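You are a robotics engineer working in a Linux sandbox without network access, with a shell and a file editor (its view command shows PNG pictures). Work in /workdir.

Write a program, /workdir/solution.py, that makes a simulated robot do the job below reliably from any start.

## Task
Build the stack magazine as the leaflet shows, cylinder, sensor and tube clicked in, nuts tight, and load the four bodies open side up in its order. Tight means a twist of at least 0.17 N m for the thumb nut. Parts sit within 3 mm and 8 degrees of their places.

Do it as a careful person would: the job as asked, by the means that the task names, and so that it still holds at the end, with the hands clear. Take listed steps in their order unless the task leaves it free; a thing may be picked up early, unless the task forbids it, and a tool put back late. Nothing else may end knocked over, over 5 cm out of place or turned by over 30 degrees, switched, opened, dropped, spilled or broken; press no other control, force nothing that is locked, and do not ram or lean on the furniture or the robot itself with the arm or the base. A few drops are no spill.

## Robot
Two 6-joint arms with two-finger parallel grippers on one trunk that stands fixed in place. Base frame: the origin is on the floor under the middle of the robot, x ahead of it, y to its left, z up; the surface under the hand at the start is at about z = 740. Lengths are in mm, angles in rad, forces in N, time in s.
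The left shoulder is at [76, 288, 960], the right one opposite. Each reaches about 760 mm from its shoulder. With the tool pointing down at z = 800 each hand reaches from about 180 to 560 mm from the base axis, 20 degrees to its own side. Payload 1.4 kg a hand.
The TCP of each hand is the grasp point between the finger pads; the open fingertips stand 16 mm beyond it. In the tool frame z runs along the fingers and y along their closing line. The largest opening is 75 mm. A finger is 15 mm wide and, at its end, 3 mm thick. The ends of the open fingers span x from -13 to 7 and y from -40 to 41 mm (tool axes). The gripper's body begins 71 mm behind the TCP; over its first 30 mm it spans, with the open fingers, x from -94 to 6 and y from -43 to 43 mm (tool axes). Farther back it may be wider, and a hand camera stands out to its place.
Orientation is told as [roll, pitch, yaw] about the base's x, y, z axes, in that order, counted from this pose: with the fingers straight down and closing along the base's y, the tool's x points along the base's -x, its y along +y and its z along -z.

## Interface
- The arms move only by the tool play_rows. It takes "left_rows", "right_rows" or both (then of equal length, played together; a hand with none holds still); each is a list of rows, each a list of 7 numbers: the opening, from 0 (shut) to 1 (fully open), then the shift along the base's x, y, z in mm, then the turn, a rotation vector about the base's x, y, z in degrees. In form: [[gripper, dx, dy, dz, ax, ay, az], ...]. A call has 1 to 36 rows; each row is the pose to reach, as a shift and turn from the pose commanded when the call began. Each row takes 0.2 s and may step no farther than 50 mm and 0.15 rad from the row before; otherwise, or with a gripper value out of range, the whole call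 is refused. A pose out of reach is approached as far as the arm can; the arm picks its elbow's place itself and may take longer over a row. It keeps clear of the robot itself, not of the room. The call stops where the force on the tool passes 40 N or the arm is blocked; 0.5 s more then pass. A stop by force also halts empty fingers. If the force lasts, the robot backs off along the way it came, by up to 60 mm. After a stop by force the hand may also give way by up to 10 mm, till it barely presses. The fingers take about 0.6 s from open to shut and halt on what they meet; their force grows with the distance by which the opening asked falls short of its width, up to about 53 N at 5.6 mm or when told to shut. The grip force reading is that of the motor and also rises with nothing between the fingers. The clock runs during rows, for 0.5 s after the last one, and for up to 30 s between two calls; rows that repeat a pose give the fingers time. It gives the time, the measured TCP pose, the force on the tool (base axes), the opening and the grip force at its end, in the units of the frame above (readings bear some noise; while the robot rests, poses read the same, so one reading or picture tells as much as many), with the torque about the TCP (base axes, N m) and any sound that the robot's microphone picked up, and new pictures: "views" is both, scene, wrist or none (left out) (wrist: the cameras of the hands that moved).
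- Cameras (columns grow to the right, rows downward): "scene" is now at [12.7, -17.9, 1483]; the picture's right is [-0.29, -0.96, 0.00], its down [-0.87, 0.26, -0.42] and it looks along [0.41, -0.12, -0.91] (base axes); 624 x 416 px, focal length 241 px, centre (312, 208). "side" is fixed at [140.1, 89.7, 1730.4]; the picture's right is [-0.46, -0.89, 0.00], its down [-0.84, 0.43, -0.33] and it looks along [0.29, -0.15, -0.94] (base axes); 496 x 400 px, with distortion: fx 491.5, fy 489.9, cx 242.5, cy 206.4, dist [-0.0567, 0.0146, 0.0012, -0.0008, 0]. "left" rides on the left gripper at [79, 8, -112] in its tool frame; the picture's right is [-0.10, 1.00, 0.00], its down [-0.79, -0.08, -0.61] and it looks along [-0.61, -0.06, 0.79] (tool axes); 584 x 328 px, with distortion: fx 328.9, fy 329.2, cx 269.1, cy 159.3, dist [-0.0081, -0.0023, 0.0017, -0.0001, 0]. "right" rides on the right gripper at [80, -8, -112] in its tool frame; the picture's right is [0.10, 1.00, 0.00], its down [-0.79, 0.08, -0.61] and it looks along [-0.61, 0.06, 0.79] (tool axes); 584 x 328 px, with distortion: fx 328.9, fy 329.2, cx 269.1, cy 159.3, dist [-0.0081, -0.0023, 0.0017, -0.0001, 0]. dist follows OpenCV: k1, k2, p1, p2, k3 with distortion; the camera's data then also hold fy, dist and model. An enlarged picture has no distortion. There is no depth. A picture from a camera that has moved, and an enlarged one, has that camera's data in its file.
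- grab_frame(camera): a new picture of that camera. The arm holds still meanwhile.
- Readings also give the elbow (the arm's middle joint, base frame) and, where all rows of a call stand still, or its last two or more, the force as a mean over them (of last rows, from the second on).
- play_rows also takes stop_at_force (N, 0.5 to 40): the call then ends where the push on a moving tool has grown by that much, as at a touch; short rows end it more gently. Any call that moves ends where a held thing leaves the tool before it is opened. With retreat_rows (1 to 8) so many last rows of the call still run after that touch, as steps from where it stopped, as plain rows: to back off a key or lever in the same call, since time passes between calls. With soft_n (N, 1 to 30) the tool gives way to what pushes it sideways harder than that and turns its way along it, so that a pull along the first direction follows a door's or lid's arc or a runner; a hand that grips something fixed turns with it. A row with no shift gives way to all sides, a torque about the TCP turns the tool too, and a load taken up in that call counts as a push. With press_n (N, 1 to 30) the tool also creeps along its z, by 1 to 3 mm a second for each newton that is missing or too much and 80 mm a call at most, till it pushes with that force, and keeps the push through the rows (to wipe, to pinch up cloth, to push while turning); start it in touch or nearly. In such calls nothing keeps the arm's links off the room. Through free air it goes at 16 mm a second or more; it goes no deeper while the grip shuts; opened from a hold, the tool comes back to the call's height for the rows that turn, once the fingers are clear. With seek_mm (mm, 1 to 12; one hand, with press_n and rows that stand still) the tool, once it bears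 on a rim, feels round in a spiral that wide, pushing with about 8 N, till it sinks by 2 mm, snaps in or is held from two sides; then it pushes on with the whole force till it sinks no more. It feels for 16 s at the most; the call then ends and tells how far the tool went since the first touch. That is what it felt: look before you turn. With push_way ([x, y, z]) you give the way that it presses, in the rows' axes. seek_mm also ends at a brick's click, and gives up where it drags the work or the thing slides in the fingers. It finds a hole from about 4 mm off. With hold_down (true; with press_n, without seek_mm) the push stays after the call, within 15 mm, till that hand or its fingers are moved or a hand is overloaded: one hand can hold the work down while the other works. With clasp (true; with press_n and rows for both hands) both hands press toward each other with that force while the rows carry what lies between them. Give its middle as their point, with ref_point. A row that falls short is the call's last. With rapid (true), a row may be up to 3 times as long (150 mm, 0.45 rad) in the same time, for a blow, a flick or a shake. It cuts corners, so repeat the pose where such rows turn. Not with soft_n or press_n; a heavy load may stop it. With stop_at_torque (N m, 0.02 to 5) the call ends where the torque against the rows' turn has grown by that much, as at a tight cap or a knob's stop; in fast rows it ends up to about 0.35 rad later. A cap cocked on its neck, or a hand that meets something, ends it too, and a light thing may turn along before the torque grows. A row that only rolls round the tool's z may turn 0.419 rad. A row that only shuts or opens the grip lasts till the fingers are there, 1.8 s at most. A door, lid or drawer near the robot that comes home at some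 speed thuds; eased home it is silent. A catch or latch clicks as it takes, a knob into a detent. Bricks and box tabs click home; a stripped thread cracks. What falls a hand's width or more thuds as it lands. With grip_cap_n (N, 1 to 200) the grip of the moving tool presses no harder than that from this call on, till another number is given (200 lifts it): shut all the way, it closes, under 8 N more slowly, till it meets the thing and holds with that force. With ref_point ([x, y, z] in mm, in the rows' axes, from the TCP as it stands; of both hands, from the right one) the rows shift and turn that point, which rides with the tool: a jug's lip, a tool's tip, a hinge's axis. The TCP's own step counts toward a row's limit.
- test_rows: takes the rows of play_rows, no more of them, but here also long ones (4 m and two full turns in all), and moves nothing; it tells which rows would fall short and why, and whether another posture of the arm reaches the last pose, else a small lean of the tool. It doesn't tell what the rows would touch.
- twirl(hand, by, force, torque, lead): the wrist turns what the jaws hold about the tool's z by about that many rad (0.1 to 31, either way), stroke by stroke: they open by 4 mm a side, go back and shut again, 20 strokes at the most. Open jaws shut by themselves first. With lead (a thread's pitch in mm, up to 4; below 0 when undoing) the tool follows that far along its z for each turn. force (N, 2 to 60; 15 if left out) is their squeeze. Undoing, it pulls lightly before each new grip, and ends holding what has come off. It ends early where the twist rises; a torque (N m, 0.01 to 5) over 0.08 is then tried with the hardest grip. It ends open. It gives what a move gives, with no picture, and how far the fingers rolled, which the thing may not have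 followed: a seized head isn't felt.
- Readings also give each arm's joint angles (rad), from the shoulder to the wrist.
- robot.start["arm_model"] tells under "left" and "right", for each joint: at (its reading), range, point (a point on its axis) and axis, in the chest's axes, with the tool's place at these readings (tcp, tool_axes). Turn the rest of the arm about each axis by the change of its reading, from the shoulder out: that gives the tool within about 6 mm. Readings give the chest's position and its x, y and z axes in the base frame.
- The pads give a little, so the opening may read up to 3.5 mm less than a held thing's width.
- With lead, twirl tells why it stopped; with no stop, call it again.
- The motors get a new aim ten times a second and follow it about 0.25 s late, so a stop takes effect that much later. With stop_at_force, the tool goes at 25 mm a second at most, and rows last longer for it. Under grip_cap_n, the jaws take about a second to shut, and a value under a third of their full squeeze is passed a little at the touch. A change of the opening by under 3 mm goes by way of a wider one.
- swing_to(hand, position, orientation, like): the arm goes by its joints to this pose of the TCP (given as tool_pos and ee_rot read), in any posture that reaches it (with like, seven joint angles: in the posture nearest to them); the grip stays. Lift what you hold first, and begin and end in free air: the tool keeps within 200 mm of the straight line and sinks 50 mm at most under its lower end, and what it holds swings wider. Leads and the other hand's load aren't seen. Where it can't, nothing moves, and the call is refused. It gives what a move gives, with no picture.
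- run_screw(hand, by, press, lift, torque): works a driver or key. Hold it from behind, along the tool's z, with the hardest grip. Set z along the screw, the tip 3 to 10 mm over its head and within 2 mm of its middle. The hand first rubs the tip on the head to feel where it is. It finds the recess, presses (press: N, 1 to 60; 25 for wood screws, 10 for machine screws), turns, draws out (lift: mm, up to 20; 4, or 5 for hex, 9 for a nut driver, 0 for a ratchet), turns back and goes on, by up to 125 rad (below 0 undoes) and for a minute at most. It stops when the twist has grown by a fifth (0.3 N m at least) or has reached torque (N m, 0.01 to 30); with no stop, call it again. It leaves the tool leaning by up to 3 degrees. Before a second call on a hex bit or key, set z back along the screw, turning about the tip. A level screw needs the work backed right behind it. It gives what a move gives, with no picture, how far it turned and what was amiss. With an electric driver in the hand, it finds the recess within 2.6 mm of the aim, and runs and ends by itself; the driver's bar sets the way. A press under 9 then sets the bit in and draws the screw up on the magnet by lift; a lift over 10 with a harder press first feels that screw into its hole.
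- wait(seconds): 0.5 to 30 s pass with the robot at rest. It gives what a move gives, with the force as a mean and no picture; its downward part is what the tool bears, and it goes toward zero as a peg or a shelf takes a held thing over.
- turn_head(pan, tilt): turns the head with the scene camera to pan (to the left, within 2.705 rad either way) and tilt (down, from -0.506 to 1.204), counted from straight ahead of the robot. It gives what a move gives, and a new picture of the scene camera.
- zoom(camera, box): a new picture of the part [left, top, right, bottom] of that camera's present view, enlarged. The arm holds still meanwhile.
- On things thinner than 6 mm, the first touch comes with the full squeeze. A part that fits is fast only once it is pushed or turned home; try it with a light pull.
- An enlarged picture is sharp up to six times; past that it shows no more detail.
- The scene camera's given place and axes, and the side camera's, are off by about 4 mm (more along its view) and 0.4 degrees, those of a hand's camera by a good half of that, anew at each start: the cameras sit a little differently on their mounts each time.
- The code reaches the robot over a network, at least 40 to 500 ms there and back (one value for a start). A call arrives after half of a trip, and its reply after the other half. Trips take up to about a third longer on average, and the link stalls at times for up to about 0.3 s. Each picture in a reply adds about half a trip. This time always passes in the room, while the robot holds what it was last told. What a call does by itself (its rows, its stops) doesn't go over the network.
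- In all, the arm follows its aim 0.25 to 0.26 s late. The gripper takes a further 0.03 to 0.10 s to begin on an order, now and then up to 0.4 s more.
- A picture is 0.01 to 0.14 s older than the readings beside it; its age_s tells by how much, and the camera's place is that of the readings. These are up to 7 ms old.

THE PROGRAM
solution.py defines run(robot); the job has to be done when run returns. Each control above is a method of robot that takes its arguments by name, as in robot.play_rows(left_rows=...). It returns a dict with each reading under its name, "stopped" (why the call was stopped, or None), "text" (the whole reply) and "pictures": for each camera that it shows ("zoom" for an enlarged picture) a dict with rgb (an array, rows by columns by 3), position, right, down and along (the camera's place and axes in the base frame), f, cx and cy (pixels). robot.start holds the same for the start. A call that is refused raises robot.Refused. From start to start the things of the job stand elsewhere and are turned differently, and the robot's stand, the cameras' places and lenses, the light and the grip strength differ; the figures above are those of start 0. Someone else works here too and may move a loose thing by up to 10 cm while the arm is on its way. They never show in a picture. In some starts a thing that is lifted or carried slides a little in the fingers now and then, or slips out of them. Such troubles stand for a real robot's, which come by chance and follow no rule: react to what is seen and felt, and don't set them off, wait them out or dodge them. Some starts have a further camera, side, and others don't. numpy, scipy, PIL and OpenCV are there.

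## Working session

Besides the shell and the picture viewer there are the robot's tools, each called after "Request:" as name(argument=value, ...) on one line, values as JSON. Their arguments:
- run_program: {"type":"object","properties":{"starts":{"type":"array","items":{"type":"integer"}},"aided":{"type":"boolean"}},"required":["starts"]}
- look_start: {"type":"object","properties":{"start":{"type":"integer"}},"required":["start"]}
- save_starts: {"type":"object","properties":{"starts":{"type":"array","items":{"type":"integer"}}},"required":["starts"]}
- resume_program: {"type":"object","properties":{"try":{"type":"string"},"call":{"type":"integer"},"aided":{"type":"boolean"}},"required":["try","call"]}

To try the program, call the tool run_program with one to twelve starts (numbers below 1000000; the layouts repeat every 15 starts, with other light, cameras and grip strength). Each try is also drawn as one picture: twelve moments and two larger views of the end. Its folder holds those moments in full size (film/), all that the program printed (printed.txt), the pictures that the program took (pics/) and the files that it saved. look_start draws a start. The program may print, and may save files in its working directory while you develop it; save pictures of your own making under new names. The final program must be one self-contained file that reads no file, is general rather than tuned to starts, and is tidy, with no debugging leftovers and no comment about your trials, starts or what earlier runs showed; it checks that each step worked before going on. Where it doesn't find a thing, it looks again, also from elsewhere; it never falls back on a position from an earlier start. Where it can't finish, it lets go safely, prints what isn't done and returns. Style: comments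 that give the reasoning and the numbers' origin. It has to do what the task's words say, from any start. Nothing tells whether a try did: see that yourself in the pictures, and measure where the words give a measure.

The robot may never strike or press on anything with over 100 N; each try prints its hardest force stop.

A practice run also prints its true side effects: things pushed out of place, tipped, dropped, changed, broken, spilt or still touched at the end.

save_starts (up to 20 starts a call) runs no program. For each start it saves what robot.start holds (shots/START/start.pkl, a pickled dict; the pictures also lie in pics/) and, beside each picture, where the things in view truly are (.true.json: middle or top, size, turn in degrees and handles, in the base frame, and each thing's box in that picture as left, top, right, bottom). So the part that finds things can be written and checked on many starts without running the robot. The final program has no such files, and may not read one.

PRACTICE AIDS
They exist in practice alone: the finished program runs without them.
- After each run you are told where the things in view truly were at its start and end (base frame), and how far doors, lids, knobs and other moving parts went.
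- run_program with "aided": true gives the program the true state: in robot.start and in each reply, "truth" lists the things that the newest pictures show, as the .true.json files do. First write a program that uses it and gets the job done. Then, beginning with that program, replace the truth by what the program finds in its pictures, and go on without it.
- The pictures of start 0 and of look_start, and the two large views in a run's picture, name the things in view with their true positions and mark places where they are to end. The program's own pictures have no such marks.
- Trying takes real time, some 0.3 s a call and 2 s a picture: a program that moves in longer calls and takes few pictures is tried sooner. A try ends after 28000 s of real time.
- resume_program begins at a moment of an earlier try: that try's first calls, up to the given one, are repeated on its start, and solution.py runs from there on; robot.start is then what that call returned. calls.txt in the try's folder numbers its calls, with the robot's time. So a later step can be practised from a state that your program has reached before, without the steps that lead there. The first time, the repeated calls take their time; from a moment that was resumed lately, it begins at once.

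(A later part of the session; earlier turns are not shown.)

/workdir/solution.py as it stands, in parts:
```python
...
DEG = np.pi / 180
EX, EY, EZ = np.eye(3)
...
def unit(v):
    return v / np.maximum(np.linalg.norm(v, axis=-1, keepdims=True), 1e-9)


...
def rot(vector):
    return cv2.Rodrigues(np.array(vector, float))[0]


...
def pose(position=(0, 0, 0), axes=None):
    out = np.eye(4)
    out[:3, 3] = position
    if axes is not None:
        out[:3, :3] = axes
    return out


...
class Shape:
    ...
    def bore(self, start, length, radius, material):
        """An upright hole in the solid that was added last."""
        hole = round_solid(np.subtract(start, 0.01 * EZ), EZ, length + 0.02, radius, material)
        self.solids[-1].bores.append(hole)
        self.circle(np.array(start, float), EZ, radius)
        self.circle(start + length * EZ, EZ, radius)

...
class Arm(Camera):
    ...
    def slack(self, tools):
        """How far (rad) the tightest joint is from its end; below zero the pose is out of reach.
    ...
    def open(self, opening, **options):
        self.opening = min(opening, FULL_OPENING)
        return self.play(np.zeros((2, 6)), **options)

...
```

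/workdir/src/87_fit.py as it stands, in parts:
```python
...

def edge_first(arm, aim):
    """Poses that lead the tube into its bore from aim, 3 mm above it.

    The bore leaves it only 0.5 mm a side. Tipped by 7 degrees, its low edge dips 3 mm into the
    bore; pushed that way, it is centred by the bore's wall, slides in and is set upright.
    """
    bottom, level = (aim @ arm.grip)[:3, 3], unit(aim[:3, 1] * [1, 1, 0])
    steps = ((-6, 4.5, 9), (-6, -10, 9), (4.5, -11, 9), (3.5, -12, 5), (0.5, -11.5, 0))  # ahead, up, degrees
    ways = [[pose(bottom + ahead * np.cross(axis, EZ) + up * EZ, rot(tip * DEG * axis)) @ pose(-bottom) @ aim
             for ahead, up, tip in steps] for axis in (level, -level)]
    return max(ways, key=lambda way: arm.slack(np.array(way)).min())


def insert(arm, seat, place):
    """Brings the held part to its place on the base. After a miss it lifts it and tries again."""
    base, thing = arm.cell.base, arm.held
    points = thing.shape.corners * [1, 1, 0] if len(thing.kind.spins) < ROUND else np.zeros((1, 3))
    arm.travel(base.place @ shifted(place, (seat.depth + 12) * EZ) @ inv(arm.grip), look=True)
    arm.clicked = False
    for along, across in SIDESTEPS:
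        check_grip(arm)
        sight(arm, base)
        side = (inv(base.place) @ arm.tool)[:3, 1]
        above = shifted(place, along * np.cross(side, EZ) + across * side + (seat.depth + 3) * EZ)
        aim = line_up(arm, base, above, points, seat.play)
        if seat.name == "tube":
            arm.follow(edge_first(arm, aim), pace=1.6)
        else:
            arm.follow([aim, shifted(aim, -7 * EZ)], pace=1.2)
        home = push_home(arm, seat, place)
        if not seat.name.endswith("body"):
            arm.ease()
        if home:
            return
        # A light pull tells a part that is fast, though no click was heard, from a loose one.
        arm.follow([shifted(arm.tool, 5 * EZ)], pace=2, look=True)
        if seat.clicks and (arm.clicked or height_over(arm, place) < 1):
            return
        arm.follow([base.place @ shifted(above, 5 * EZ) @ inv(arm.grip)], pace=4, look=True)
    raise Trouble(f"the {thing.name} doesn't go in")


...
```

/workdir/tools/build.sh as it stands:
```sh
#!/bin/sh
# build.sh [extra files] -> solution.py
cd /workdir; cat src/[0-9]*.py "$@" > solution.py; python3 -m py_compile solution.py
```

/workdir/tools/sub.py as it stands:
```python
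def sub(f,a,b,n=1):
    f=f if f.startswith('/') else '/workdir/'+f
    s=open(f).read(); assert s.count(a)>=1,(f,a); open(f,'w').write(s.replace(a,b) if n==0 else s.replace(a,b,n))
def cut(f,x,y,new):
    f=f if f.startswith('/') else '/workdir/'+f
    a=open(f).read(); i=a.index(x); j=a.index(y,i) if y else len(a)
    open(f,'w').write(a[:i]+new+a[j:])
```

Request:
resume_program(try="032_start57", call=486, aided=true)

```text
start 57: the program ran to its end; ended at 1593 s after 89 calls; force stops 0; side effects: mg tube is still touched; picture: runs/038_start57/film.png
truly, at the start (base frame, mm): magazine base middle [483.0, 30.0, 771.0], turned -85.0 degrees; pusher block middle [423.0, 243.0, 751.0], turned 59.0 degrees; tube bridge middle [338.0, 41.0, 747.0], turned -1.0 degrees; wide-bore cylinder body middle [431.0, -196.0, 752.0], turned -133.0 degrees; wide-bore cylinder body middle [383.0, -368.0, 752.0], turned -110.0 degrees; wide-bore cylinder body middle [497.0, -297.0, 752.0], turned -51.0 degrees; wide-bore cylinder body middle [347.0, -207.0, 752.0], turned 20.0 degrees; feed cylinder middle [597.0, -8.0, 756.0], turned -87.0 degrees; light sensor middle [297.0, -66.0, 761.0], turned 60.0 degrees; thumb nut middle [270.0, 43.0, 746.0], turned 175.0 degrees; thumb nut middle [363.0, -293.0, 746.0], turned -108.0 degrees; stack tube middle [580.0, -178.0, 782.0], turned -159.0 degrees
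truly, at the end (base frame, mm): magazine base middle [428.0, -11.0, 771.0], turned -49.0 degrees; pusher block middle [430.0, -13.0, 763.0], turned -48.0 degrees; tube bridge middle [399.0, 23.0, 785.0], turned 132.0 degrees; wide-bore cylinder body middle [431.0, -196.0, 752.0], turned -133.0 degrees; wide-bore cylinder body middle [383.0, -368.0, 752.0], turned -110.0 degrees; wide-bore cylinder body middle [497.0, -297.0, 752.0], turned -51.0 degrees; wide-bore cylinder body middle [347.0, -207.0, 752.0], turned 20.0 degrees; feed cylinder middle [471.0, -59.0, 774.0], turned -48.0 degrees; light sensor middle [398.0, 93.0, 769.0], turned -49.0 degrees; thumb nut middle [442.0, 61.0, 798.0], turned -102.0 degrees; thumb nut middle [355.0, -16.0, 798.0], turned 73.0 degrees; stack tube middle [400.0, 24.0, 842.0], turned 4.0 degrees; magazine leaflet middle [761.0, 63.0, 873.0], turned -85.0 degrees
calls 575 t 1592.6
```

```bash
cd /workdir; grep -E '>>>|lined|click|snap|TROUBLE' runs/038_start57/trace.txt | cut -c1-250
```

```text
[500 1224s]     lined in 2 [ 0.2  0.3 -0.4] [ 0.2 -0.1  0.1]
[503 1243s] >>> 2 0 0 1 is [ 0.7  0.2 -5.3] tip [ 0.76 -0.27] F [-0.54  2.38 -1.2 ] out -0.3391447292940171 TRUE [400.0, 21.0] z[786.0, 871.0] yaw 3.0 tilt 1 TRUE [428.0, -11.0] z[740.0, 803.0] yaw -49.0 tilt 0
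[506 1253s]     lined in 1 [0.3 0.1 1.5] [-0.1 -0.2 -0.1]
[509 1272s] >>> 2 0 0 -1 is [-0.8  0.  -6.4] tip [0.09 0.38] F [ 1.29 -2.37  0.2 ] out 0.3396050524268347 TRUE [399.0, 22.0] z[785.0, 869.0] yaw 3.0 tilt 0 TRUE [428.0, -11.0] z[740.0, 803.0] yaw -49.0 tilt 0
[514 1293s]     lined in 3 [ 0.2 -0.6  0.7] [ 0.   0.  -0.3]
[517 1311s] >>> -2 0 0 1 is [-0.3  0.2 -7.2] tip [ 0.05 -0.17] F [ 0.51 -1.93  0.1 ] out -0.3499404783390196 TRUE [399.0, 23.0] z[784.0, 869.0] yaw 3.0 tilt 1 TRUE [428.0, -11.0] z[740.0, 803.0] yaw -49.0 tilt 0
[520 1322s]     lined in 1 [0.5 0.7 4. ] [ 0.2 -0.  -0. ]
[523 1340s] >>> -2 0 0 -1 is [ 0.2 -0.  -8.1] tip [0.76 0.1 ] F [-0.3  -0.74  0.1 ] out 0.3475959778633382 TRUE [399.0, 23.0] z[783.0, 867.0] yaw 3.0 tilt 0 TRUE [428.0, -11.0] z[740.0, 803.0] yaw -49.0 tilt 0
[527 1355s]     lined in 2 [ 0.6  0.3 -0.1] [0.  0.1 0. ]
[530 1373s] >>> 0 2 0 1 is [ 0.7  0.6 -5.7] tip [0.54 0.42] F [ 1.07 -3.46  0.  ] out -0.3420237420791129 TRUE [401.0, 22.0] z[785.0, 871.0] yaw 3.0 tilt 1 TRUE [428.0, -11.0] z[740.0, 803.0] yaw -49.0 tilt 0
[533 1384s]     lined in 1 [-0.7  0.   1.8] [-0.  -0.3 -0.1]
[536 1402s] >>> 0 2 0 -1 is [-1.  -2.3 -0.2] tip [-0.36  0.05] F [-0.59 -1.16  8.4 ] out 0.3420254714530717 TRUE [402.0, 22.0] z[792.0, 877.0] yaw 3.0 tilt 1 TRUE [428.0, -11.0] z[740.0, 803.0] yaw -49.0 tilt 0
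[540 1416s]     lined in 2 [0.6 0.8 0.1] [ 0.2 -0.2  0. ]
[543 1435s] >>> 0 -2 0 1 is [ 0.6 -0.5 -6.1] tip [ 0.5 -0.3] F [-0.51  3.24 -0.9 ] out -0.34434522329486944 TRUE [399.0, 21.0] z[785.0, 870.0] yaw 3.0 tilt 1 TRUE [428.0, -11.0] z[740.0, 803.0] yaw -49.0 tilt 0
[546 1446s]     lined in 1 [ 0.1 -0.   2. ] [-0.2 -0.3 -0.4]
[549 1464s] >>> 0 -2 0 -1 is [ 0.1  0.1 -7.1] tip [0.61 0.22] F [0.24 2.17 0.5 ] out 0.3442763629914723 TRUE [399.0, 23.0] z[784.0, 868.0] yaw 4.0 tilt 0 TRUE [428.0, -11.0] z[740.0, 803.0] yaw -49.0 tilt 0
[552 1476s]     lined in 1 [-0.3  0.3  2.4] [ 0.2  0.1 -0.1]
[555 1494s] >>> 0 0 1.2 1 is [ 0.7  0.5 -4.3] tip [ 0.71 -0.22] F [ 1.46 -1.46 -0.2 ] out -0.3441671661830493 TRUE [400.0, 21.0] z[787.0, 872.0] yaw 3.0 tilt 1 TRUE [428.0, -11.0] z[740.0, 803.0] yaw -49.0 tilt 0
[558 1505s]     lined in 1 [ 0.  -0.1  3.1] [-0.1 -0.4 -0.3]
[561 1523s] >>> 0 0 1.2 -1 is [ 0.2 -0.6 -6.8] tip [ 0.62 -0.21] F [-0.54  3.14 -0.9 ] out 0.34316996203587885 TRUE [400.0, 24.0] z[784.0, 869.0] yaw 3.0 tilt 1 TRUE [428.0, -11.0] z[740.0, 803.0] yaw -49.0 tilt 0
[565 1540s]     lined in 2 [-0.1 -0.3  0.2] [ 0.1  0.1 -0.2]
[568 1558s] >>> 0 0 -1.2 1 is [ 0.4  0.1 -8.2] tip [ 0.71 -0.18] F [-0.04  2.28 -0.5 ] out -0.3454468425088241 TRUE [400.0, 22.0] z[783.0, 868.0] yaw 4.0 tilt 1 TRUE [428.0, -11.0] z[740.0, 803.0] yaw -49.0 tilt 0
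[571 1568s]     lined in 1 [ 0.4 -0.4  1.9] [-0.2 -0.2 -0.3]
[574 1587s] >>> 0 0 -1.2 -1 is [ 0.2 -0.1 -8.2] tip [0.5  0.07] F [ 0.1 -0.8  0.7] out 0.3435866010943111 TRUE [399.0, 23.0] z[783.0, 867.0] yaw 4.0 tilt 0 TRUE [428.0, -11.0] z[740.0, 803.0] yaw -49.0 tilt 0
```

```bash
cd /workdir; cat > /tmp/ed.py <<'EOF'
exec(open('tools/sub.py').read())
cut('src/87_fit.py','def edge_first(arm, aim):','def insert(arm','''def edge_first(arm, aim):
    """Poses that lead the tube into its bore from aim, 3 mm above it.

    The bore leaves it only 0.5 mm a side. Tipped by 9 degrees, its low edge dips 4 mm into the
    bore. It is pushed that way while it barely rests on the rim, or it would wedge there; the
    soft arm's aim goes 7 mm too far, so that the bore's wall centres it. Then it is set upright.
    """
    bottom, level = (aim @ arm.grip)[:3, 3], unit(aim[:3, 1] * [1, 1, 0])
    steps = ((-4, 3, 9), (-4, -3.5, 9), (7, -4.5, 9), (7, -9.5, 9), (4.5, -10, 5), (0.5, -10.5, 0))
    ways = [[pose(bottom + ahead * np.cross(axis, EZ) + up * EZ, rot(tip * DEG * axis)) @ pose(-bottom) @ aim
             for ahead, up, tip in steps] for axis in (level, -level)]
    return max(ways, key=lambda way: arm.slack(np.array(way)).min())


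''')
EOF
python3 /tmp/ed.py; sed -n 42,62p src/87_fit.py; tools/build.sh dev/shim.py dev/trace.py; python3 -c "import ast;ast.parse(open('solution.py').read())"; grep -il -E 'slip|left the|leaves the' runs/032*/trace.txt
```

```text
def edge_first(arm, aim):
    """Poses that lead the tube into its bore from aim, 3 mm above it.

    The bore leaves it only 0.5 mm a side. Tipped by 9 degrees, its low edge dips 4 mm into the
    bore. It is pushed that way while it barely rests on the rim, or it would wedge there; the
    soft arm's aim goes 7 mm too far, so that the bore's wall centres it. Then it is set upright.
    """
    bottom, level = (aim @ arm.grip)[:3, 3], unit(aim[:3, 1] * [1, 1, 0])
    steps = ((-4, 3, 9), (-4, -3.5, 9), (7, -4.5, 9), (7, -9.5, 9), (4.5, -10, 5), (0.5, -10.5, 0))
    ways = [[pose(bottom + ahead * np.cross(axis, EZ) + up * EZ, rot(tip * DEG * axis)) @ pose(-bottom) @ aim
             for ahead, up, tip in steps] for axis in (level, -level)]
    return max(ways, key=lambda way: arm.slack(np.array(way)).min())


def insert(arm, seat, place):
    """Brings the held part to its place on the base. After a miss it lifts it and tries again."""
    base, thing = arm.cell.base, arm.held
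    points = thing.shape.corners * [1, 1, 0] if len(thing.kind.spins) < ROUND else np.zeros((1, 3))
    arm.travel(base.place @ shifted(place, (seat.depth + 12) * EZ) @ inv(arm.grip), look=True)
runs/032_start46/trace.txt
runs/032_start48/trace.txt
runs/032_start55/trace.txt
runs/032_start56/trace.txt
```

```bash
cd /workdir; grep -i -E -B2 -A3 'slip|left the|leaves the' runs/032*/trace.txt | cut -c1-220 | head -60
```

```text
runs/032_start46/trace.txt-[80 284s]     lined in 1 [-0.1 -0.3 -0.3] [-0.1  0.1  0.1]
runs/032_start46/trace.txt-[82 289s]    ~ snap 
runs/032_start46/trace.txt:[84 293s]    ~  stopped in row 4 (left hand): the held thing left the tool; the commanded pose is now the measured one
runs/032_start46/trace.txt:[84 293s] !!!!! TROUBLE the left arm was held up (stopped in row 4 (left hand): the held thing left the tool; the commanded pose is now the measured one) < work fill leave follow play_poses
runs/032_start46/trace.txt-[97 303s]   search scene base 0.91 [394.7  89.4 740. ] yaw 72.0 tilt 0.0
runs/032_start46/trace.txt-[97 303s]   search scene bridge 0.95 [ 494.8 -241.9  740. ] yaw 120.0 tilt 0.0
runs/032_start46/trace.txt-[97 303s]   search scene tube 0.90 [ 445.6 -139.8  740. ] yaw 4.0 tilt 0.0
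--
runs/032_start48/trace.txt-[70 267s]     at [ 0.6 -0.7  3.5] [ 0.   0.1 -0.1] F [-2.5, 2.3, 5.5]
runs/032_start48/trace.txt-[71 270s]    ~ snap 
runs/032_start48/trace.txt:[73 274s]    ~  stopped in row 5 (left hand): the held thing left the tool; the commanded pose is now the measured one
runs/032_start48/trace.txt:[73 274s] !!!!! TROUBLE the left arm was held up (stopped in row 5 (left hand): the held thing left the tool; the commanded pose is now the measured one) < work fill leave follow play_poses
runs/032_start48/trace.txt-[86 284s]   search scene base 0.90 [431.2  16.7 740. ] yaw -48.0 tilt 0.0
runs/032_start48/trace.txt-[86 284s]   search scene bridge 0.94 [ 437.3 -423.3  740. ] yaw 100.0 tilt 0.0
runs/032_start48/trace.txt-[86 284s]   search scene tube 0.87 [ 563.5 -143.6  740. ] yaw -12.0 tilt 0.0
--
runs/032_start55/trace.txt-[82 303s]     lined in 3 [-0.4  0.6  0.1] [-0.   0.2  0.1]
runs/032_start55/trace.txt-[84 308s]    ~ snap 
runs/032_start55/trace.txt:[86 311s]    ~  stopped in row 4 (right hand): the held thing left the tool; the commanded pose is now the measured one
runs/032_start55/trace.txt:[86 311s] !!!!! TROUBLE the right arm was held up (stopped in row 4 (right hand): the held thing left the tool; the commanded pose is now the measured one) < work fill leave follow play_poses
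runs/032_start55/trace.txt-[99 321s]   search scene base 0.93 [420.6  26.6 740. ] yaw -48.0 tilt 0.0
runs/032_start55/trace.txt-[99 321s]   search scene bridge 0.91 [366.7 360.6 740. ] yaw 60.0 tilt 0.0
runs/032_start55/trace.txt-[99 321s]   search scene tube 0.80 [276.2 -14.5 740. ] yaw -4.0 tilt 0.0
--
runs/032_start56/trace.txt-[28 100s] -- aside pusher:l lean 0/0 w33 cost 4.0 from [439. 273.] to [348. 270.] 180
runs/032_start56/trace.txt-[32 120s]   took pusher in 4 w 31.9 gf 50.2
runs/032_start56/trace.txt:[33 123s]    ~  stopped in row 8 (left hand): the held thing left the tool; the commanded pose is now the measured one
runs/032_start56/trace.txt:[33 123s] !!!!! TROUBLE the left arm was held up (stopped in row 8 (left hand): the held thing left the tool; the commanded pose is now the measured one) < relocate put travel follow play_poses
runs/032_start56/trace.txt-[46 131s]   search scene base 0.88 [580.6 115.1 740. ] yaw 88.0 tilt 0.0
runs/032_start56/trace.txt-[46 131s]   search scene bridge 0.95 [396.2 391.  740. ] yaw 100.0 tilt 0.0
runs/032_start56/trace.txt-[46 131s]   search scene cylinder 0.83 [621.7 370.7 740. ] yaw 4.0 tilt 0.0
--
runs/032_start56/trace.txt-[160 516s]     lined in 2 [ 0.2  0.6 -0.9] [-0.1 -0.  -0.2]
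runs/032_start56/trace.txt-[162 521s]    ~ snap 
runs/032_start56/trace.txt:[164 524s]    ~  stopped in row 4 (left hand): the held thing left the tool; the commanded pose is now the measured one
runs/032_start56/trace.txt:[164 524s] !!!!! TROUBLE the left arm was held up (stopped in row 4 (left hand): the held thing left the tool; the commanded pose is now the measured one) < work fill leave follow play_poses
runs/032_start56/trace.txt-[177 535s]   search scene base 0.91 [439.6 134.3 740. ] yaw 44.0 tilt 0.0
runs/032_start56/trace.txt-[177 535s]   search scene bridge 0.89 [395.6 391.6 740. ] yaw 100.0 tilt 0.0
runs/032_start56/trace.txt-[177 535s]   search scene tube 0.84 [ 465.  -315.2  740. ] yaw -4.0 tilt 0.0
--
runs/032_start56/trace.txt-[313 995s]   took nut in 5 w 20.4 gf 49.8
runs/032_start56/trace.txt-[316 1003s]     held nut d1 sup 0.08 [ 0. -0.  0.] [ 0. -0. -0.] w 0.1
runs/032_start56/trace.txt:[317 1005s]    ~  stopped in row 1 (right hand): the held thing left the tool; the commanded pose is now the measured one
runs/032_start56/trace.txt:[317 1005s] !!!!! TROUBLE the right arm was held up (stopped in row 1 (right hand): the held thing left the tool; the commanded pose is now the measured one) < fill relocate put follow play_pos
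runs/032_start56/trace.txt-[331 1018s]   search scene base 0.88 [437.8 135.5 740. ] yaw 44.0 tilt 0.0
runs/032_start56/trace.txt-[331 1018s]   search scene tube 0.84 [ 461.4 -314.7  740. ] yaw -4.0 tilt 0.0
runs/032_start56/trace.txt-[331 1018s]   search scene purple body 0.84 [ 349.7 -420.7  740. ] yaw -12.0 tilt 0.0
```

Request:
run_program(starts=[58,59,60,61,62,63,64,65,66,67,68,69], aided=true)

```text
start 58: the program ran to its end; ended at 1230 s after 408 calls; force stops 0; side effects: none; picture: runs/039_start58/film.png
truly, at the start (base frame, mm): magazine base middle [575.0, 40.0, 771.0], turned 95.0 degrees; pusher block middle [372.0, 194.0, 751.0], turned 26.0 degrees; tube bridge middle [359.0, 57.0, 747.0], turned 11.0 degrees; wide-bore cylinder body middle [650.0, -253.0, 752.0], turned 105.0 degrees; wide-bore cylinder body middle [355.0, -243.0, 752.0], turned 176.0 degrees; wide-bore cylinder body middle [388.0, -312.0, 752.0], turned -61.0 degrees; wide-bore cylinder body middle [566.0, -208.0, 752.0], turned -11.0 degrees; feed cylinder middle [442.0, 174.0, 756.0], turned -95.0 degrees; light sensor middle [450.0, -87.0, 761.0], turned -177.0 degrees; thumb nut middle [451.0, -253.0, 746.0], turned 40.0 degrees; thumb nut middle [444.0, 38.0, 746.0], turned -43.0 degrees; stack tube middle [381.0, -124.0, 782.0], turned -101.0 degrees
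truly, at the end (base frame, mm): magazine base middle [399.0, 18.0, 771.0], turned 79.0 degrees; pusher block middle [400.0, 23.0, 763.0], turned 79.0 degrees; tube bridge middle [390.0, -25.0, 785.0], turned -101.0 degrees; wide-bore cylinder body middle [391.0, -26.0, 839.0], turned 174.0 degrees; wide-bore cylinder body middle [390.0, -25.0, 789.0], turned 51.0 degrees; wide-bore cylinder body middle [390.0, -24.0, 814.0], turned -43.0 degrees; wide-bore cylinder body middle [390.0, -25.0, 764.0], turned 17.0 degrees; feed cylinder middle [412.0, 82.0, 774.0], turned 79.0 degrees; light sensor middle [335.0, -69.0, 769.0], turned 79.0 degrees; thumb nut middle [334.0, -14.0, 798.0], turned 7.0 degrees; thumb nut middle [447.0, -37.0, 798.0], turned -87.0 degrees; stack tube middle [390.0, -25.0, 824.0], turned -55.0 degrees
Trouble: the sensor isn't where it was expected.
The stack magazine is built and loaded.
calls 408 t 1229.5

start 59: the program ran to its end; ended at 1181 s after 354 calls; force stops 0; side effects: none; picture: runs/039_start59/film.png
truly, at the start (base frame, mm): magazine base middle [468.0, 61.0, 771.0], turned 96.0 degrees; pusher block middle [364.0, 253.0, 751.0], turned -7.0 degrees; tube bridge middle [312.0, 88.0, 747.0], turned -26.0 degrees; wide-bore cylinder body middle [462.0, -210.0, 752.0], turned 32.0 degrees; wide-bore cylinder body middle [306.0, -192.0, 752.0], turned -154.0 degrees; wide-bore cylinder body middle [384.0, -217.0, 752.0], turned 58.0 degrees; wide-bore cylinder body middle [333.0, -364.0, 752.0], turned 59.0 degrees; feed cylinder middle [476.0, 217.0, 756.0], turned 1.0 degrees; light sensor middle [335.0, -75.0, 761.0], turned -115.0 degrees; thumb nut middle [302.0, -22.0, 746.0], turned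 -25.0 degrees; thumb nut middle [298.0, -280.0, 746.0], turned -85.0 degrees; stack tube middle [506.0, -120.0, 782.0], turned 54.0 degrees; magazine leaflet middle [709.0, 77.0, 873.0], turned -102.0 degrees
truly, at the end (base frame, mm): magazine base middle [390.0, 37.0, 771.0], turned 62.0 degrees; pusher block middle [392.0, 41.0, 763.0], turned 62.0 degrees; tube bridge middle [368.0, -2.0, 785.0], turned -118.0 degrees; wide-bore cylinder body middle [368.0, -3.0, 764.0], turned 68.0 degrees; wide-bore cylinder body middle [368.0, -2.0, 789.0], turned -78.0 degrees; wide-bore cylinder body middle [368.0, -3.0, 814.0], turned 109.0 degrees; wide-bore cylinder body middle [368.0, -2.0, 839.0], turned -79.0 degrees; feed cylinder middle [420.0, 94.0, 774.0], turned 62.0 degrees; light sensor middle [303.0, -28.0, 769.0], turned 62.0 degrees; thumb nut middle [317.0, 25.0, 798.0], turned -42.0 degrees; thumb nut middle [420.0, -30.0, 798.0], turned -98.0 degrees; stack tube middle [368.0, -2.0, 824.0], turned 73.0 degrees
The stack magazine is built and loaded.
calls 354 t 1180.8

start 60: the program ran to its end; ended at 1140 s after 358 calls; force stops 0; side effects: none; picture: runs/039_start60/film.png
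truly, at the start (base frame, mm): magazine base middle [515.0, 23.0, 771.0], turned -102.0 degrees; pusher block middle [536.0, 229.0, 751.0], turned -124.0 degrees; tube bridge middle [356.0, 146.0, 747.0], turned 164.0 degrees; wide-bore cylinder body middle [357.0, -107.0, 752.0], turned -95.0 degrees; wide-bore cylinder body middle [270.0, -98.0, 752.0], turned 69.0 degrees; wide-bore cylinder body middle [352.0, -302.0, 752.0], turned -130.0 degrees; wide-bore cylinder body middle [330.0, -193.0, 752.0], turned 10.0 degrees; feed cylinder middle [336.0, 17.0, 756.0], turned 29.0 degrees; light sensor middle [256.0, 142.0, 761.0], turned -49.0 degrees; thumb nut middle [527.0, -346.0, 746.0], turned -159.0 degrees; thumb nut middle [491.0, -295.0, 746.0], turned 17.0 degrees; stack tube middle [521.0, -224.0, 782.0], turned 147.0 degrees
truly, at the end (base frame, mm): magazine base middle [422.0, 3.0, 771.0], turned -64.0 degrees; pusher block middle [425.0, 0.0, 763.0], turned -64.0 degrees; tube bridge middle [402.0, 43.0, 785.0], turned -63.0 degrees; wide-bore cylinder body middle [402.0, 42.0, 764.0], turned -87.0 degrees; wide-bore cylinder body middle [402.0, 44.0, 789.0], turned -158.0 degrees; wide-bore cylinder body middle [402.0, 44.0, 814.0], turned 92.0 degrees; wide-bore cylinder body middle [403.0, 43.0, 839.0], turned 88.0 degrees; feed cylinder middle [451.0, -55.0, 774.0], turned -64.0 degrees; light sensor middle [420.0, 111.0, 769.0], turned -64.0 degrees; thumb nut middle [350.0, 17.0, 798.0], turned -159.0 degrees; thumb nut middle [454.0, 69.0, 798.0], turned 137.0 degrees; stack tube middle [402.0, 43.0, 824.0], turned -159.0 degrees
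The stack magazine is built and loaded.
calls 358 t 1140.0

start 61: the program ran to its end; ended at 1160 s after 405 calls; force stops 0; side effects: none; picture: runs/039_start61/film.png
truly, at the start (base frame, mm): magazine base middle [501.0, 109.0, 771.0], turned 85.0 degrees; pusher block middle [329.0, 312.0, 751.0], turned 146.0 degrees; tube bridge middle [305.0, 72.0, 747.0], turned -5.0 degrees; wide-bore cylinder body middle [498.0, -380.0, 752.0], turned -73.0 degrees; wide-bore cylinder body middle [323.0, -239.0, 752.0], turned 119.0 degrees; wide-bore cylinder body middle [390.0, -364.0, 752.0], turned -37.0 degrees; wide-bore cylinder body middle [367.0, -158.0, 752.0], turned -22.0 degrees; feed cylinder middle [464.0, 302.0, 756.0], turned -22.0 degrees; light sensor middle [381.0, 206.0, 761.0], turned 57.0 degrees; thumb nut middle [315.0, 228.0, 746.0], turned -33.0 degrees; thumb nut middle [315.0, -47.0, 746.0], turned 121.0 degrees; stack tube middle [449.0, -138.0, 782.0], turned 127.0 degrees; magazine leaflet middle [738.0, 90.0, 873.0], turned -97.0 degrees
truly, at the end (base frame, mm): magazine base middle [412.0, 82.0, 771.0], turned 54.0 degrees; pusher block middle [415.0, 85.0, 763.0], turned 54.0 degrees; tube bridge middle [385.0, 46.0, 785.0], turned 54.0 degrees; wide-bore cylinder body middle [498.0, -380.0, 752.0], turned -73.0 degrees; wide-bore cylinder body middle [323.0, -239.0, 752.0], turned 119.0 degrees; wide-bore cylinder body middle [390.0, -364.0, 752.0], turned -37.0 degrees; wide-bore cylinder body middle [385.0, 46.0, 788.0], turned 73.0 degrees; feed cylinder middle [449.0, 135.0, 774.0], turned 54.0 degrees; light sensor middle [317.0, 29.0, 769.0], turned 54.0 degrees; thumb nut middle [338.0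, 79.0, 798.0], turned 155.0 degrees; thumb nut middle [433.0, 12.0, 798.0], turned -123.0 degrees; stack tube middle [385.0, 46.0, 824.0], turned -28.0 degrees
Trouble: the purple body isn't seen on the stack.
Trouble: the purple body isn't seen on the stack.
Trouble: the purple body isn't seen on the stack.
Trouble: the purple body isn't seen on the stack.
Trouble: the purple body isn't seen on the stack.
Trouble: the purple body isn't seen on the stack.
Not done: purple body, yellow body, teal body, purple body
calls 405 t 1159.8

start 62: the program ran to its end; ended at 1228 s after 350 calls; force stops 0; side effects: none; picture: runs/039_start62/film.png
truly, at the start (base frame, mm): magazine base middle [476.0, -64.0, 771.0], turned 94.0 degrees; pusher block middle [301.0, 61.0, 751.0], turned 3.0 degrees; tube bridge middle [449.0, 173.0, 747.0], turned 168.0 degrees; wide-bore cylinder body middle [451.0, -368.0, 752.0], turned -108.0 degrees; wide-bore cylinder body middle [377.0, -374.0, 752.0], turned -164.0 degrees; wide-bore cylinder body middle [305.0, -147.0, 752.0], turned 4.0 degrees; wide-bore cylinder body middle [344.0, -60.0, 752.0], turned 126.0 degrees; feed cylinder middle [405.0, 299.0, 756.0], turned 6.0 degrees; light sensor middle [535.0, 162.0, 761.0], turned 40.0 degrees; thumb nut middle [347.0, 121.0, 746.0], turned 13.0 degrees; thumb nut middle [471.0, -308.0, 746.0], turned -86.0 degrees; stack tube middle [540.0, -262.0, 782.0], turned 141.0 degrees
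truly, at the end (base frame, mm): magazine base middle [450.0, -56.0, 771.0], turned 79.0 degrees; pusher block middle [451.0, -53.0, 763.0], turned 79.0 degrees; tube bridge middle [441.0, -100.0, 785.0], turned -101.0 degrees; wide-bore cylinder body middle [441.0, -101.0, 764.0], turned 142.0 degrees; wide-bore cylinder body middle [441.0, -99.0, 789.0], turned 36.0 degrees; wide-bore cylinder body middle [441.0, -102.0, 814.0], turned -172.0 degrees; wide-bore cylinder body middle [441.0, -101.0, 839.0], turned 170.0 degrees; feed cylinder middle [462.0, 7.0, 774.0], turned 79.0 degrees; light sensor middle [385.0, -144.0, 769.0], turned 79.0 degrees; thumb nut middle [498.0, -112.0, 798.0], turned -55.0 degrees; thumb nut middle [384.0, -89.0, 798.0], turned 72.0 degrees; stack tube middle [441.0, -100.0, 824.0], turned 160.0 degrees
The stack magazine is built and loaded.
calls 350 t 1227.9

start 63: the program ran to its end; ended at 1206 s after 360 calls; force stops 0; side effects: none; picture: runs/039_start63/film.png
truly, at the start (base frame, mm): magazine base middle [558.0, 58.0, 771.0], turned -73.0 degrees; pusher block middle [428.0, 302.0, 751.0], turned 119.0 degrees; tube bridge middle [362.0, 70.0, 747.0], turned -2.0 degrees; wide-bore cylinder body middle [335.0, -218.0, 752.0], turned 103.0 degrees; wide-bore cylinder body middle [494.0, -128.0, 752.0], turned 21.0 degrees; wide-bore cylinder body middle [456.0, -201.0, 752.0], turned 65.0 degrees; wide-bore cylinder body middle [430.0, -127.0, 752.0], turned -84.0 degrees; feed cylinder middle [653.0, 314.0, 756.0], turned -4.0 degrees; light sensor middle [570.0, 231.0, 761.0], turned 19.0 degrees; thumb nut middle [410.0, 223.0, 746.0], turned 154.0 degrees; thumb nut middle [310.0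, 191.0, 746.0], turned 10.0 degrees; stack tube middle [571.0, -147.0, 782.0], turned 3.0 degrees
truly, at the end (base frame, mm): magazine base middle [439.0, 4.0, 771.0], turned -36.0 degrees; pusher block middle [442.0, 1.0, 763.0], turned -36.0 degrees; tube bridge middle [402.0, 30.0, 785.0], turned -35.0 degrees; wide-bore cylinder body middle [403.0, 30.0, 839.0], turned -45.0 degrees; wide-bore cylinder body middle [402.0, 31.0, 789.0], turned 45.0 degrees; wide-bore cylinder body middle [403.0, 29.0, 814.0], turned -91.0 degrees; wide-bore cylinder body middle [397.0, 33.0, 764.0], turned -64.0 degrees; feed cylinder middle [491.0, -34.0, 774.0], turned -36.0 degrees; light sensor middle [386.0, 99.0, 769.0], turned -34.0 degrees; thumb nut middle [436.0, 78.0, 798.0], turned 83.0 degrees; thumb nut middle [368.0, -17.0, 798.0], turned 100.0 degrees; stack tube middle [402.0, 30.0, 824.0], turned -116.0 degrees
The stack magazine is built and loaded.
calls 360 t 1205.6

start 64: the program ran to its end; ended at 1373 s after 529 calls; force stops 0; side effects: none; picture: runs/039_start64/film.png
truly, at the start (base frame, mm): magazine base middle [571.0, -11.0, 771.0], turned -99.0 degrees; pusher block middle [719.0, 284.0, 751.0], turned -75.0 degrees; tube bridge middle [427.0, 42.0, 747.0], turned 10.0 degrees; wide-bore cylinder body middle [426.0, -154.0, 752.0], turned 1.0 degrees; wide-bore cylinder body middle [369.0, -83.0, 752.0], turned 146.0 degrees; wide-bore cylinder body middle [667.0, -191.0, 752.0], turned 147.0 degrees; wide-bore cylinder body middle [423.0, -225.0, 752.0], turned 133.0 degrees; feed cylinder middle [494.0, 232.0, 756.0], turned 174.0 degrees; light sensor middle [681.0, 152.0, 761.0], turned 77.0 degrees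; thumb nut middle [430.0, -101.0, 746.0], turned 86.0 degrees; thumb nut middle [449.0, 308.0, 746.0], turned 156.0 degrees; stack tube middle [534.0, -330.0, 782.0], turned 79.0 degrees
truly, at the end (base frame, mm): magazine base middle [451.0, 83.0, 771.0], turned -92.0 degrees; pusher block middle [450.0, 79.0, 763.0], turned -92.0 degrees; tube bridge middle [451.0, 127.0, 785.0], turned 88.0 degrees; wide-bore cylinder body middle [451.0, 127.0, 788.0], turned 10.0 degrees; wide-bore cylinder body middle [369.0, -83.0, 752.0], turned 146.0 degrees; wide-bore cylinder body middle [667.0, -191.0, 752.0], turned 147.0 degrees; wide-bore cylinder body middle [423.0, -225.0, 752.0], turned 133.0 degrees; feed cylinder middle [448.0, 19.0, 774.0], turned -92.0 degrees; light sensor middle [500.0, 179.0, 769.0], turned -92.0 degrees; thumb nut middle [394.0, 130.0, 798.0], turned -171.0 degrees; thumb nut middle [510.0, 126.0, 798.0], turned -105.0 degrees; stack tube middle [451.0, 127.0, 824.0], turned -175.0 degrees
Trouble: the nut doesn't lie in the fingers as it should.
Trouble: the nut doesn't get tight.
Trouble: the purple body isn't seen on the stack.
Trouble: the purple body isn't seen on the stack.
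Trouble: the purple body isn't seen on the stack.
Trouble: the purple body isn't seen on the stack.
Trouble: the purple body isn't seen on the stack.
Trouble: the purple body isn't seen on the stack.
Not done: purple body, yellow body, teal body, purple body
calls 529 t 1373.5

start 65: the program ran to its end; ended at 1384 s after 432 calls; force stops 0; side effects: none; picture: runs/039_start65/film.png
truly, at the start (base frame, mm): magazine base middle [515.0, 18.0, 771.0], turned -88.0 degrees; pusher block middle [347.0, 268.0, 751.0], turned 59.0 degrees; tube bridge middle [309.0, 27.0, 747.0], turned -11.0 degrees; wide-bore cylinder body middle [505.0, -369.0, 752.0], turned 139.0 degrees; wide-bore cylinder body middle [329.0, -386.0, 752.0], turned 41.0 degrees; wide-bore cylinder body middle [424.0, -153.0, 752.0], turned -69.0 degrees; wide-bore cylinder body middle [505.0, -266.0, 752.0], turned 11.0 degrees; feed cylinder middle [603.0, 260.0, 756.0], turned 95.0 degrees; light sensor middle [288.0, 151.0, 761.0], turned -16.0 degrees; thumb nut middle [381.0, -265.0, 746.0], turned 63.0 degrees; thumb nut middle [395.0, 64.0, 746.0], turned -142.0 degrees; stack tube middle [322.0, -105.0, 782.0], turned -15.0 degrees
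truly, at the end (base frame, mm): magazine base middle [456.0, -3.0, 771.0], turned -60.0 degrees; pusher block middle [459.0, -7.0, 763.0], turned -60.0 degrees; tube bridge middle [435.0, 36.0, 785.0], turned 120.0 degrees; wide-bore cylinder body middle [435.0, 35.0, 839.0], turned 40.0 degrees; wide-bore cylinder body middle [434.0, 36.0, 789.0], turned -99.0 degrees; wide-bore cylinder body middle [436.0, 36.0, 814.0], turned -15.0 degrees; wide-bore cylinder body middle [433.0, 36.0, 764.0], turned 54.0 degrees; feed cylinder middle [488.0, -60.0, 774.0], turned -60.0 degrees; light sensor middle [448.0, 105.0, 769.0], turned -60.0 degrees; thumb nut middle [485.0, 64.0, 798.0], turned -161.0 degrees; thumb nut middle [384.0, 7.0, 798.0], turned -127.0 degrees; stack tube middle [435.0, 36.0, 824.0], turned 3.0 degrees
Trouble: the nut isn't where it was expected.
Trouble: the sensor's window can't be made out.
Trouble: the sensor's window can't be made out.
The stack magazine is built and loaded.
calls 432 t 1384.1

start 66: the program ran to its end; ended at 279 s after 83 calls; force stops 0; side effects: none; picture: runs/039_start66/film.png
truly, at the start (base frame, mm): magazine base middle [608.0, -7.0, 771.0], turned -89.0 degrees; pusher block middle [503.0, 174.0, 751.0], turned 61.0 degrees; tube bridge middle [412.0, 28.0, 747.0], turned -46.0 degrees; wide-bore cylinder body middle [464.0, -165.0, 752.0], turned -47.0 degrees; wide-bore cylinder body middle [486.0, -371.0, 752.0], turned -115.0 degrees; wide-bore cylinder body middle [508.0, -291.0, 752.0], turned 143.0 degrees; wide-bore cylinder body middle [545.0, -210.0, 752.0], turned -161.0 degrees; feed cylinder middle [527.0, 351.0, 756.0], turned -8.0 degrees; light sensor middle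 [621.0, 155.0, 761.0], turned -16.0 degrees; thumb nut middle [396.0, -246.0, 746.0], turned -49.0 degrees; thumb nut middle [577.0, -295.0, 746.0], turned -159.0 degrees; stack tube middle [672.0, -229.0, 782.0], turned 50.0 degrees
truly, at the end (base frame, mm): magazine base middle [443.0, 52.0, 771.0], turned -72.0 degrees; pusher block middle [444.0, 48.0, 763.0], turned -72.0 degrees; tube bridge middle [377.0, 298.0, 747.0], turned 0.0 degrees; wide-bore cylinder body middle [464.0, -165.0, 752.0], turned -47.0 degrees; wide-bore cylinder body middle [486.0, -371.0, 752.0], turned -115.0 degrees; wide-bore cylinder body middle [508.0, -291.0, 752.0], turned 143.0 degrees; wide-bore cylinder body middle [545.0, -210.0, 752.0], turned -161.0 degrees; feed cylinder middle [460.0, 417.0, 756.0], turned -17.0 degrees; light sensor middle [356.0, -118.0, 761.0], turned -81.0 degrees; thumb nut middle [396.0, -246.0, 746.0], turned -49.0 degrees; thumb nut middle [577.0, -295.0, 746.0], turned -159.0 degrees; stack tube middle [672.0, -229.0, 782.0], turned 50.0 degrees; magazine leaflet middle [849.0, 95.0, 873.0], turned -81.0 degrees
Trouble: the cylinder isn't where it was expected.
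Trouble: the left arm finds no free way.
Trouble: the left arm finds no free way.
Trouble: the left arm finds no free way.
Trouble: the left arm finds no free way.
Trouble: the left arm finds no free way.
Not done: cylinder, sensor, bridge, nut, nut, tube, purple body, yellow body, teal body, purple body
calls 83 t 278.3

start 67: the program ran to its end; ended at 424 s after 172 calls; force stops 0; side effects: none; picture: runs/039_start67/film.png
truly, at the start (base frame, mm): magazine base middle [472.0, -5.0, 771.0], turned -84.0 degrees; pusher block middle [337.0, 282.0, 751.0], turned 82.0 degrees; tube bridge middle [281.0, 45.0, 747.0], turned -49.0 degrees; wide-bore cylinder body middle [422.0, -245.0, 752.0], turned 74.0 degrees; wide-bore cylinder body middle [532.0, -193.0, 752.0], turned 179.0 degrees; wide-bore cylinder body middle [447.0, -178.0, 752.0], turned -72.0 degrees; wide-bore cylinder body middle [650.0, -271.0, 752.0], turned -1.0 degrees; feed cylinder middle [401.0, 197.0, 756.0], turned 84.0 degrees; light sensor middle [313.0, 196.0, 761.0], turned -105.0 degrees; thumb nut middle [566.0, -360.0, 746.0], turned 115.0 degrees; thumb nut middle [347.0, -146.0, 746.0], turned -7.0 degrees; stack tube middle [270.0, -157.0, 782.0], turned 9.0 degrees; magazine leaflet middle [709.0, 17.0, 873.0], turned -92.0 degrees
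truly, at the end (base frame, mm): magazine base middle [341.0, -59.0, 771.0], turned -28.0 degrees; pusher block middle [345.0, -61.0, 763.0], turned -28.0 degrees; tube bridge middle [333.0, 181.0, 747.0], turned 120.0 degrees; wide-bore cylinder body middle [422.0, -245.0, 752.0], turned 74.0 degrees; wide-bore cylinder body middle [532.0, -193.0, 752.0], turned 179.0 degrees; wide-bore cylinder body middle [447.0, -178.0, 752.0], turned -72.0 degrees; wide-bore cylinder body middle [650.0, -271.0, 752.0], turned -1.0 degrees; feed cylinder middle [398.0, -89.0, 774.0], turned -28.0 degrees; light sensor middle [276.0, 27.0, 769.0], turned -27.0 degrees; thumb nut middle [566.0, -360.0, 746.0], turned 115.0 degrees; thumb nut middle [344.0, -153.0, 746.0], turned -8.0 degrees; stack tube middle [270.0, -157.0, 782.0], turned 9.0 degrees
Trouble: the bridge isn't where it was expected.
Trouble: the base isn't where it was expected.
Trouble: there is no way to bring the base within reach.
Trouble: there is no way to bring the base within reach.
Trouble: there is no way to bring the base within reach.
Trouble: there is no way to bring the base within reach.
Trouble: there is no way to bring the base within reach.
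Not done: bridge, nut, nut, tube, purple body, yellow body, teal body, purple body
calls 172 t 423.2

start 68: the program ran to its end; ended at 1124 s after 366 calls; force stops 0; side effects: none; picture: runs/039_start68/film.png
truly, at the start (base frame, mm): magazine base middle [531.0, -1.0, 771.0], turned -96.0 degrees; pusher block middle [555.0, 301.0, 751.0], turned 76.0 degrees; tube bridge middle [378.0, 60.0, 747.0], turned -6.0 degrees; wide-bore cylinder body middle [546.0, -245.0, 752.0], turned -42.0 degrees; wide-bore cylinder body middle [353.0, -229.0, 752.0], turned -151.0 degrees; wide-bore cylinder body middle [587.0, -354.0, 752.0], turned 146.0 degrees; wide-bore cylinder body middle [440.0, -381.0, 752.0], turned -162.0 degrees; feed cylinder middle [407.0, 188.0, 756.0], turned 19.0 degrees; light sensor middle [296.0, 232.0, 761.0], turned -31.0 degrees; thumb nut middle [275.0, 9.0, 746.0], turned -63.0 degrees; thumb nut middle [360.0, -409.0, 746.0], turned 133.0 degrees; stack tube middle [455.0, -224.0, 782.0], turned 7.0 degrees
truly, at the end (base frame, mm): magazine base middle [437.0, -2.0, 771.0], turned -54.0 degrees; pusher block middle [439.0, -5.0, 763.0], turned -54.0 degrees; tube bridge middle [410.0, 35.0, 785.0], turned 127.0 degrees; wide-bore cylinder body middle [410.0, 35.0, 839.0], turned 0.0 degrees; wide-bore cylinder body middle [410.0, 35.0, 789.0], turned 88.0 degrees; wide-bore cylinder body middle [409.0, 35.0, 814.0], turned -14.0 degrees; wide-bore cylinder body middle [406.0, 40.0, 764.0], turned -64.0 degrees; feed cylinder middle [475.0, -54.0, 774.0], turned -54.0 degrees; light sensor middle [416.0, 105.0, 769.0], turned -54.0 degrees; thumb nut middle [457.0, 69.0, 798.0], turned 52.0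 degrees; thumb nut middle [364.0, 0.0, 798.0], turned -4.0 degrees; stack tube middle [410.0, 35.0, 824.0], turned 56.0 degrees
Trouble: the purple body isn't seen on the stack.
The stack magazine is built and loaded.
calls 366 t 1123.9

start 69: the program ran to its end; ended at 1201 s after 403 calls; force stops 0; side effects: none; picture: runs/039_start69/film.png
truly, at the start (base frame, mm): magazine base middle [633.0, 49.0, 771.0], turned -85.0 degrees; pusher block middle [480.0, 141.0, 751.0], turned -119.0 degrees; tube bridge middle [432.0, 22.0, 747.0], turned -134.0 degrees; wide-bore cylinder body middle [514.0, -218.0, 752.0], turned -138.0 degrees; wide-bore cylinder body middle [677.0, -159.0, 752.0], turned 76.0 degrees; wide-bore cylinder body middle [417.0, -124.0, 752.0], turned -90.0 degrees; wide-bore cylinder body middle [443.0, -351.0, 752.0], turned 81.0 degrees; feed cylinder middle [626.0, 265.0, 756.0], turned -9.0 degrees; light sensor middle [541.0, 245.0, 761.0], turned 28.0 degrees; thumb nut middle [381.0, -219.0, 746.0], turned -29.0 degrees; thumb nut middle [472.0, -156.0, 746.0], turned -3.0 degrees; stack tube middle [592.0, -146.0, 782.0], turned 140.0 degrees
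truly, at the end (base frame, mm): magazine base middle [471.0, -20.0, 771.0], turned -14.0 degrees; pusher block middle [474.0, -22.0, 763.0], turned -14.0 degrees; tube bridge middle [428.0, -8.0, 785.0], turned 166.0 degrees; wide-bore cylinder body middle [429.0, -9.0, 839.0], turned -98.0 degrees; wide-bore cylinder body middle [428.0, -10.0, 789.0], turned 111.0 degrees; wide-bore cylinder body middle [428.0, -8.0, 814.0], turned -25.0 degrees; wide-bore cylinder body middle [428.0, -8.0, 764.0], turned 100.0 degrees; feed cylinder middle [533.0, -36.0, 774.0], turned -14.0 degrees; light sensor middle [387.0, 49.0, 769.0], turned -15.0 degrees; thumb nut middle [441.0, 47.0, 798.0], turned 19.0 degrees; thumb nut middle [413.0, -65.0, 798.0], turned -24.0 degrees; stack tube middle [428.0, -8.0, 824.0], turned 30.0 degrees
The stack magazine is built and loaded.
calls 403 t 1200.7
```

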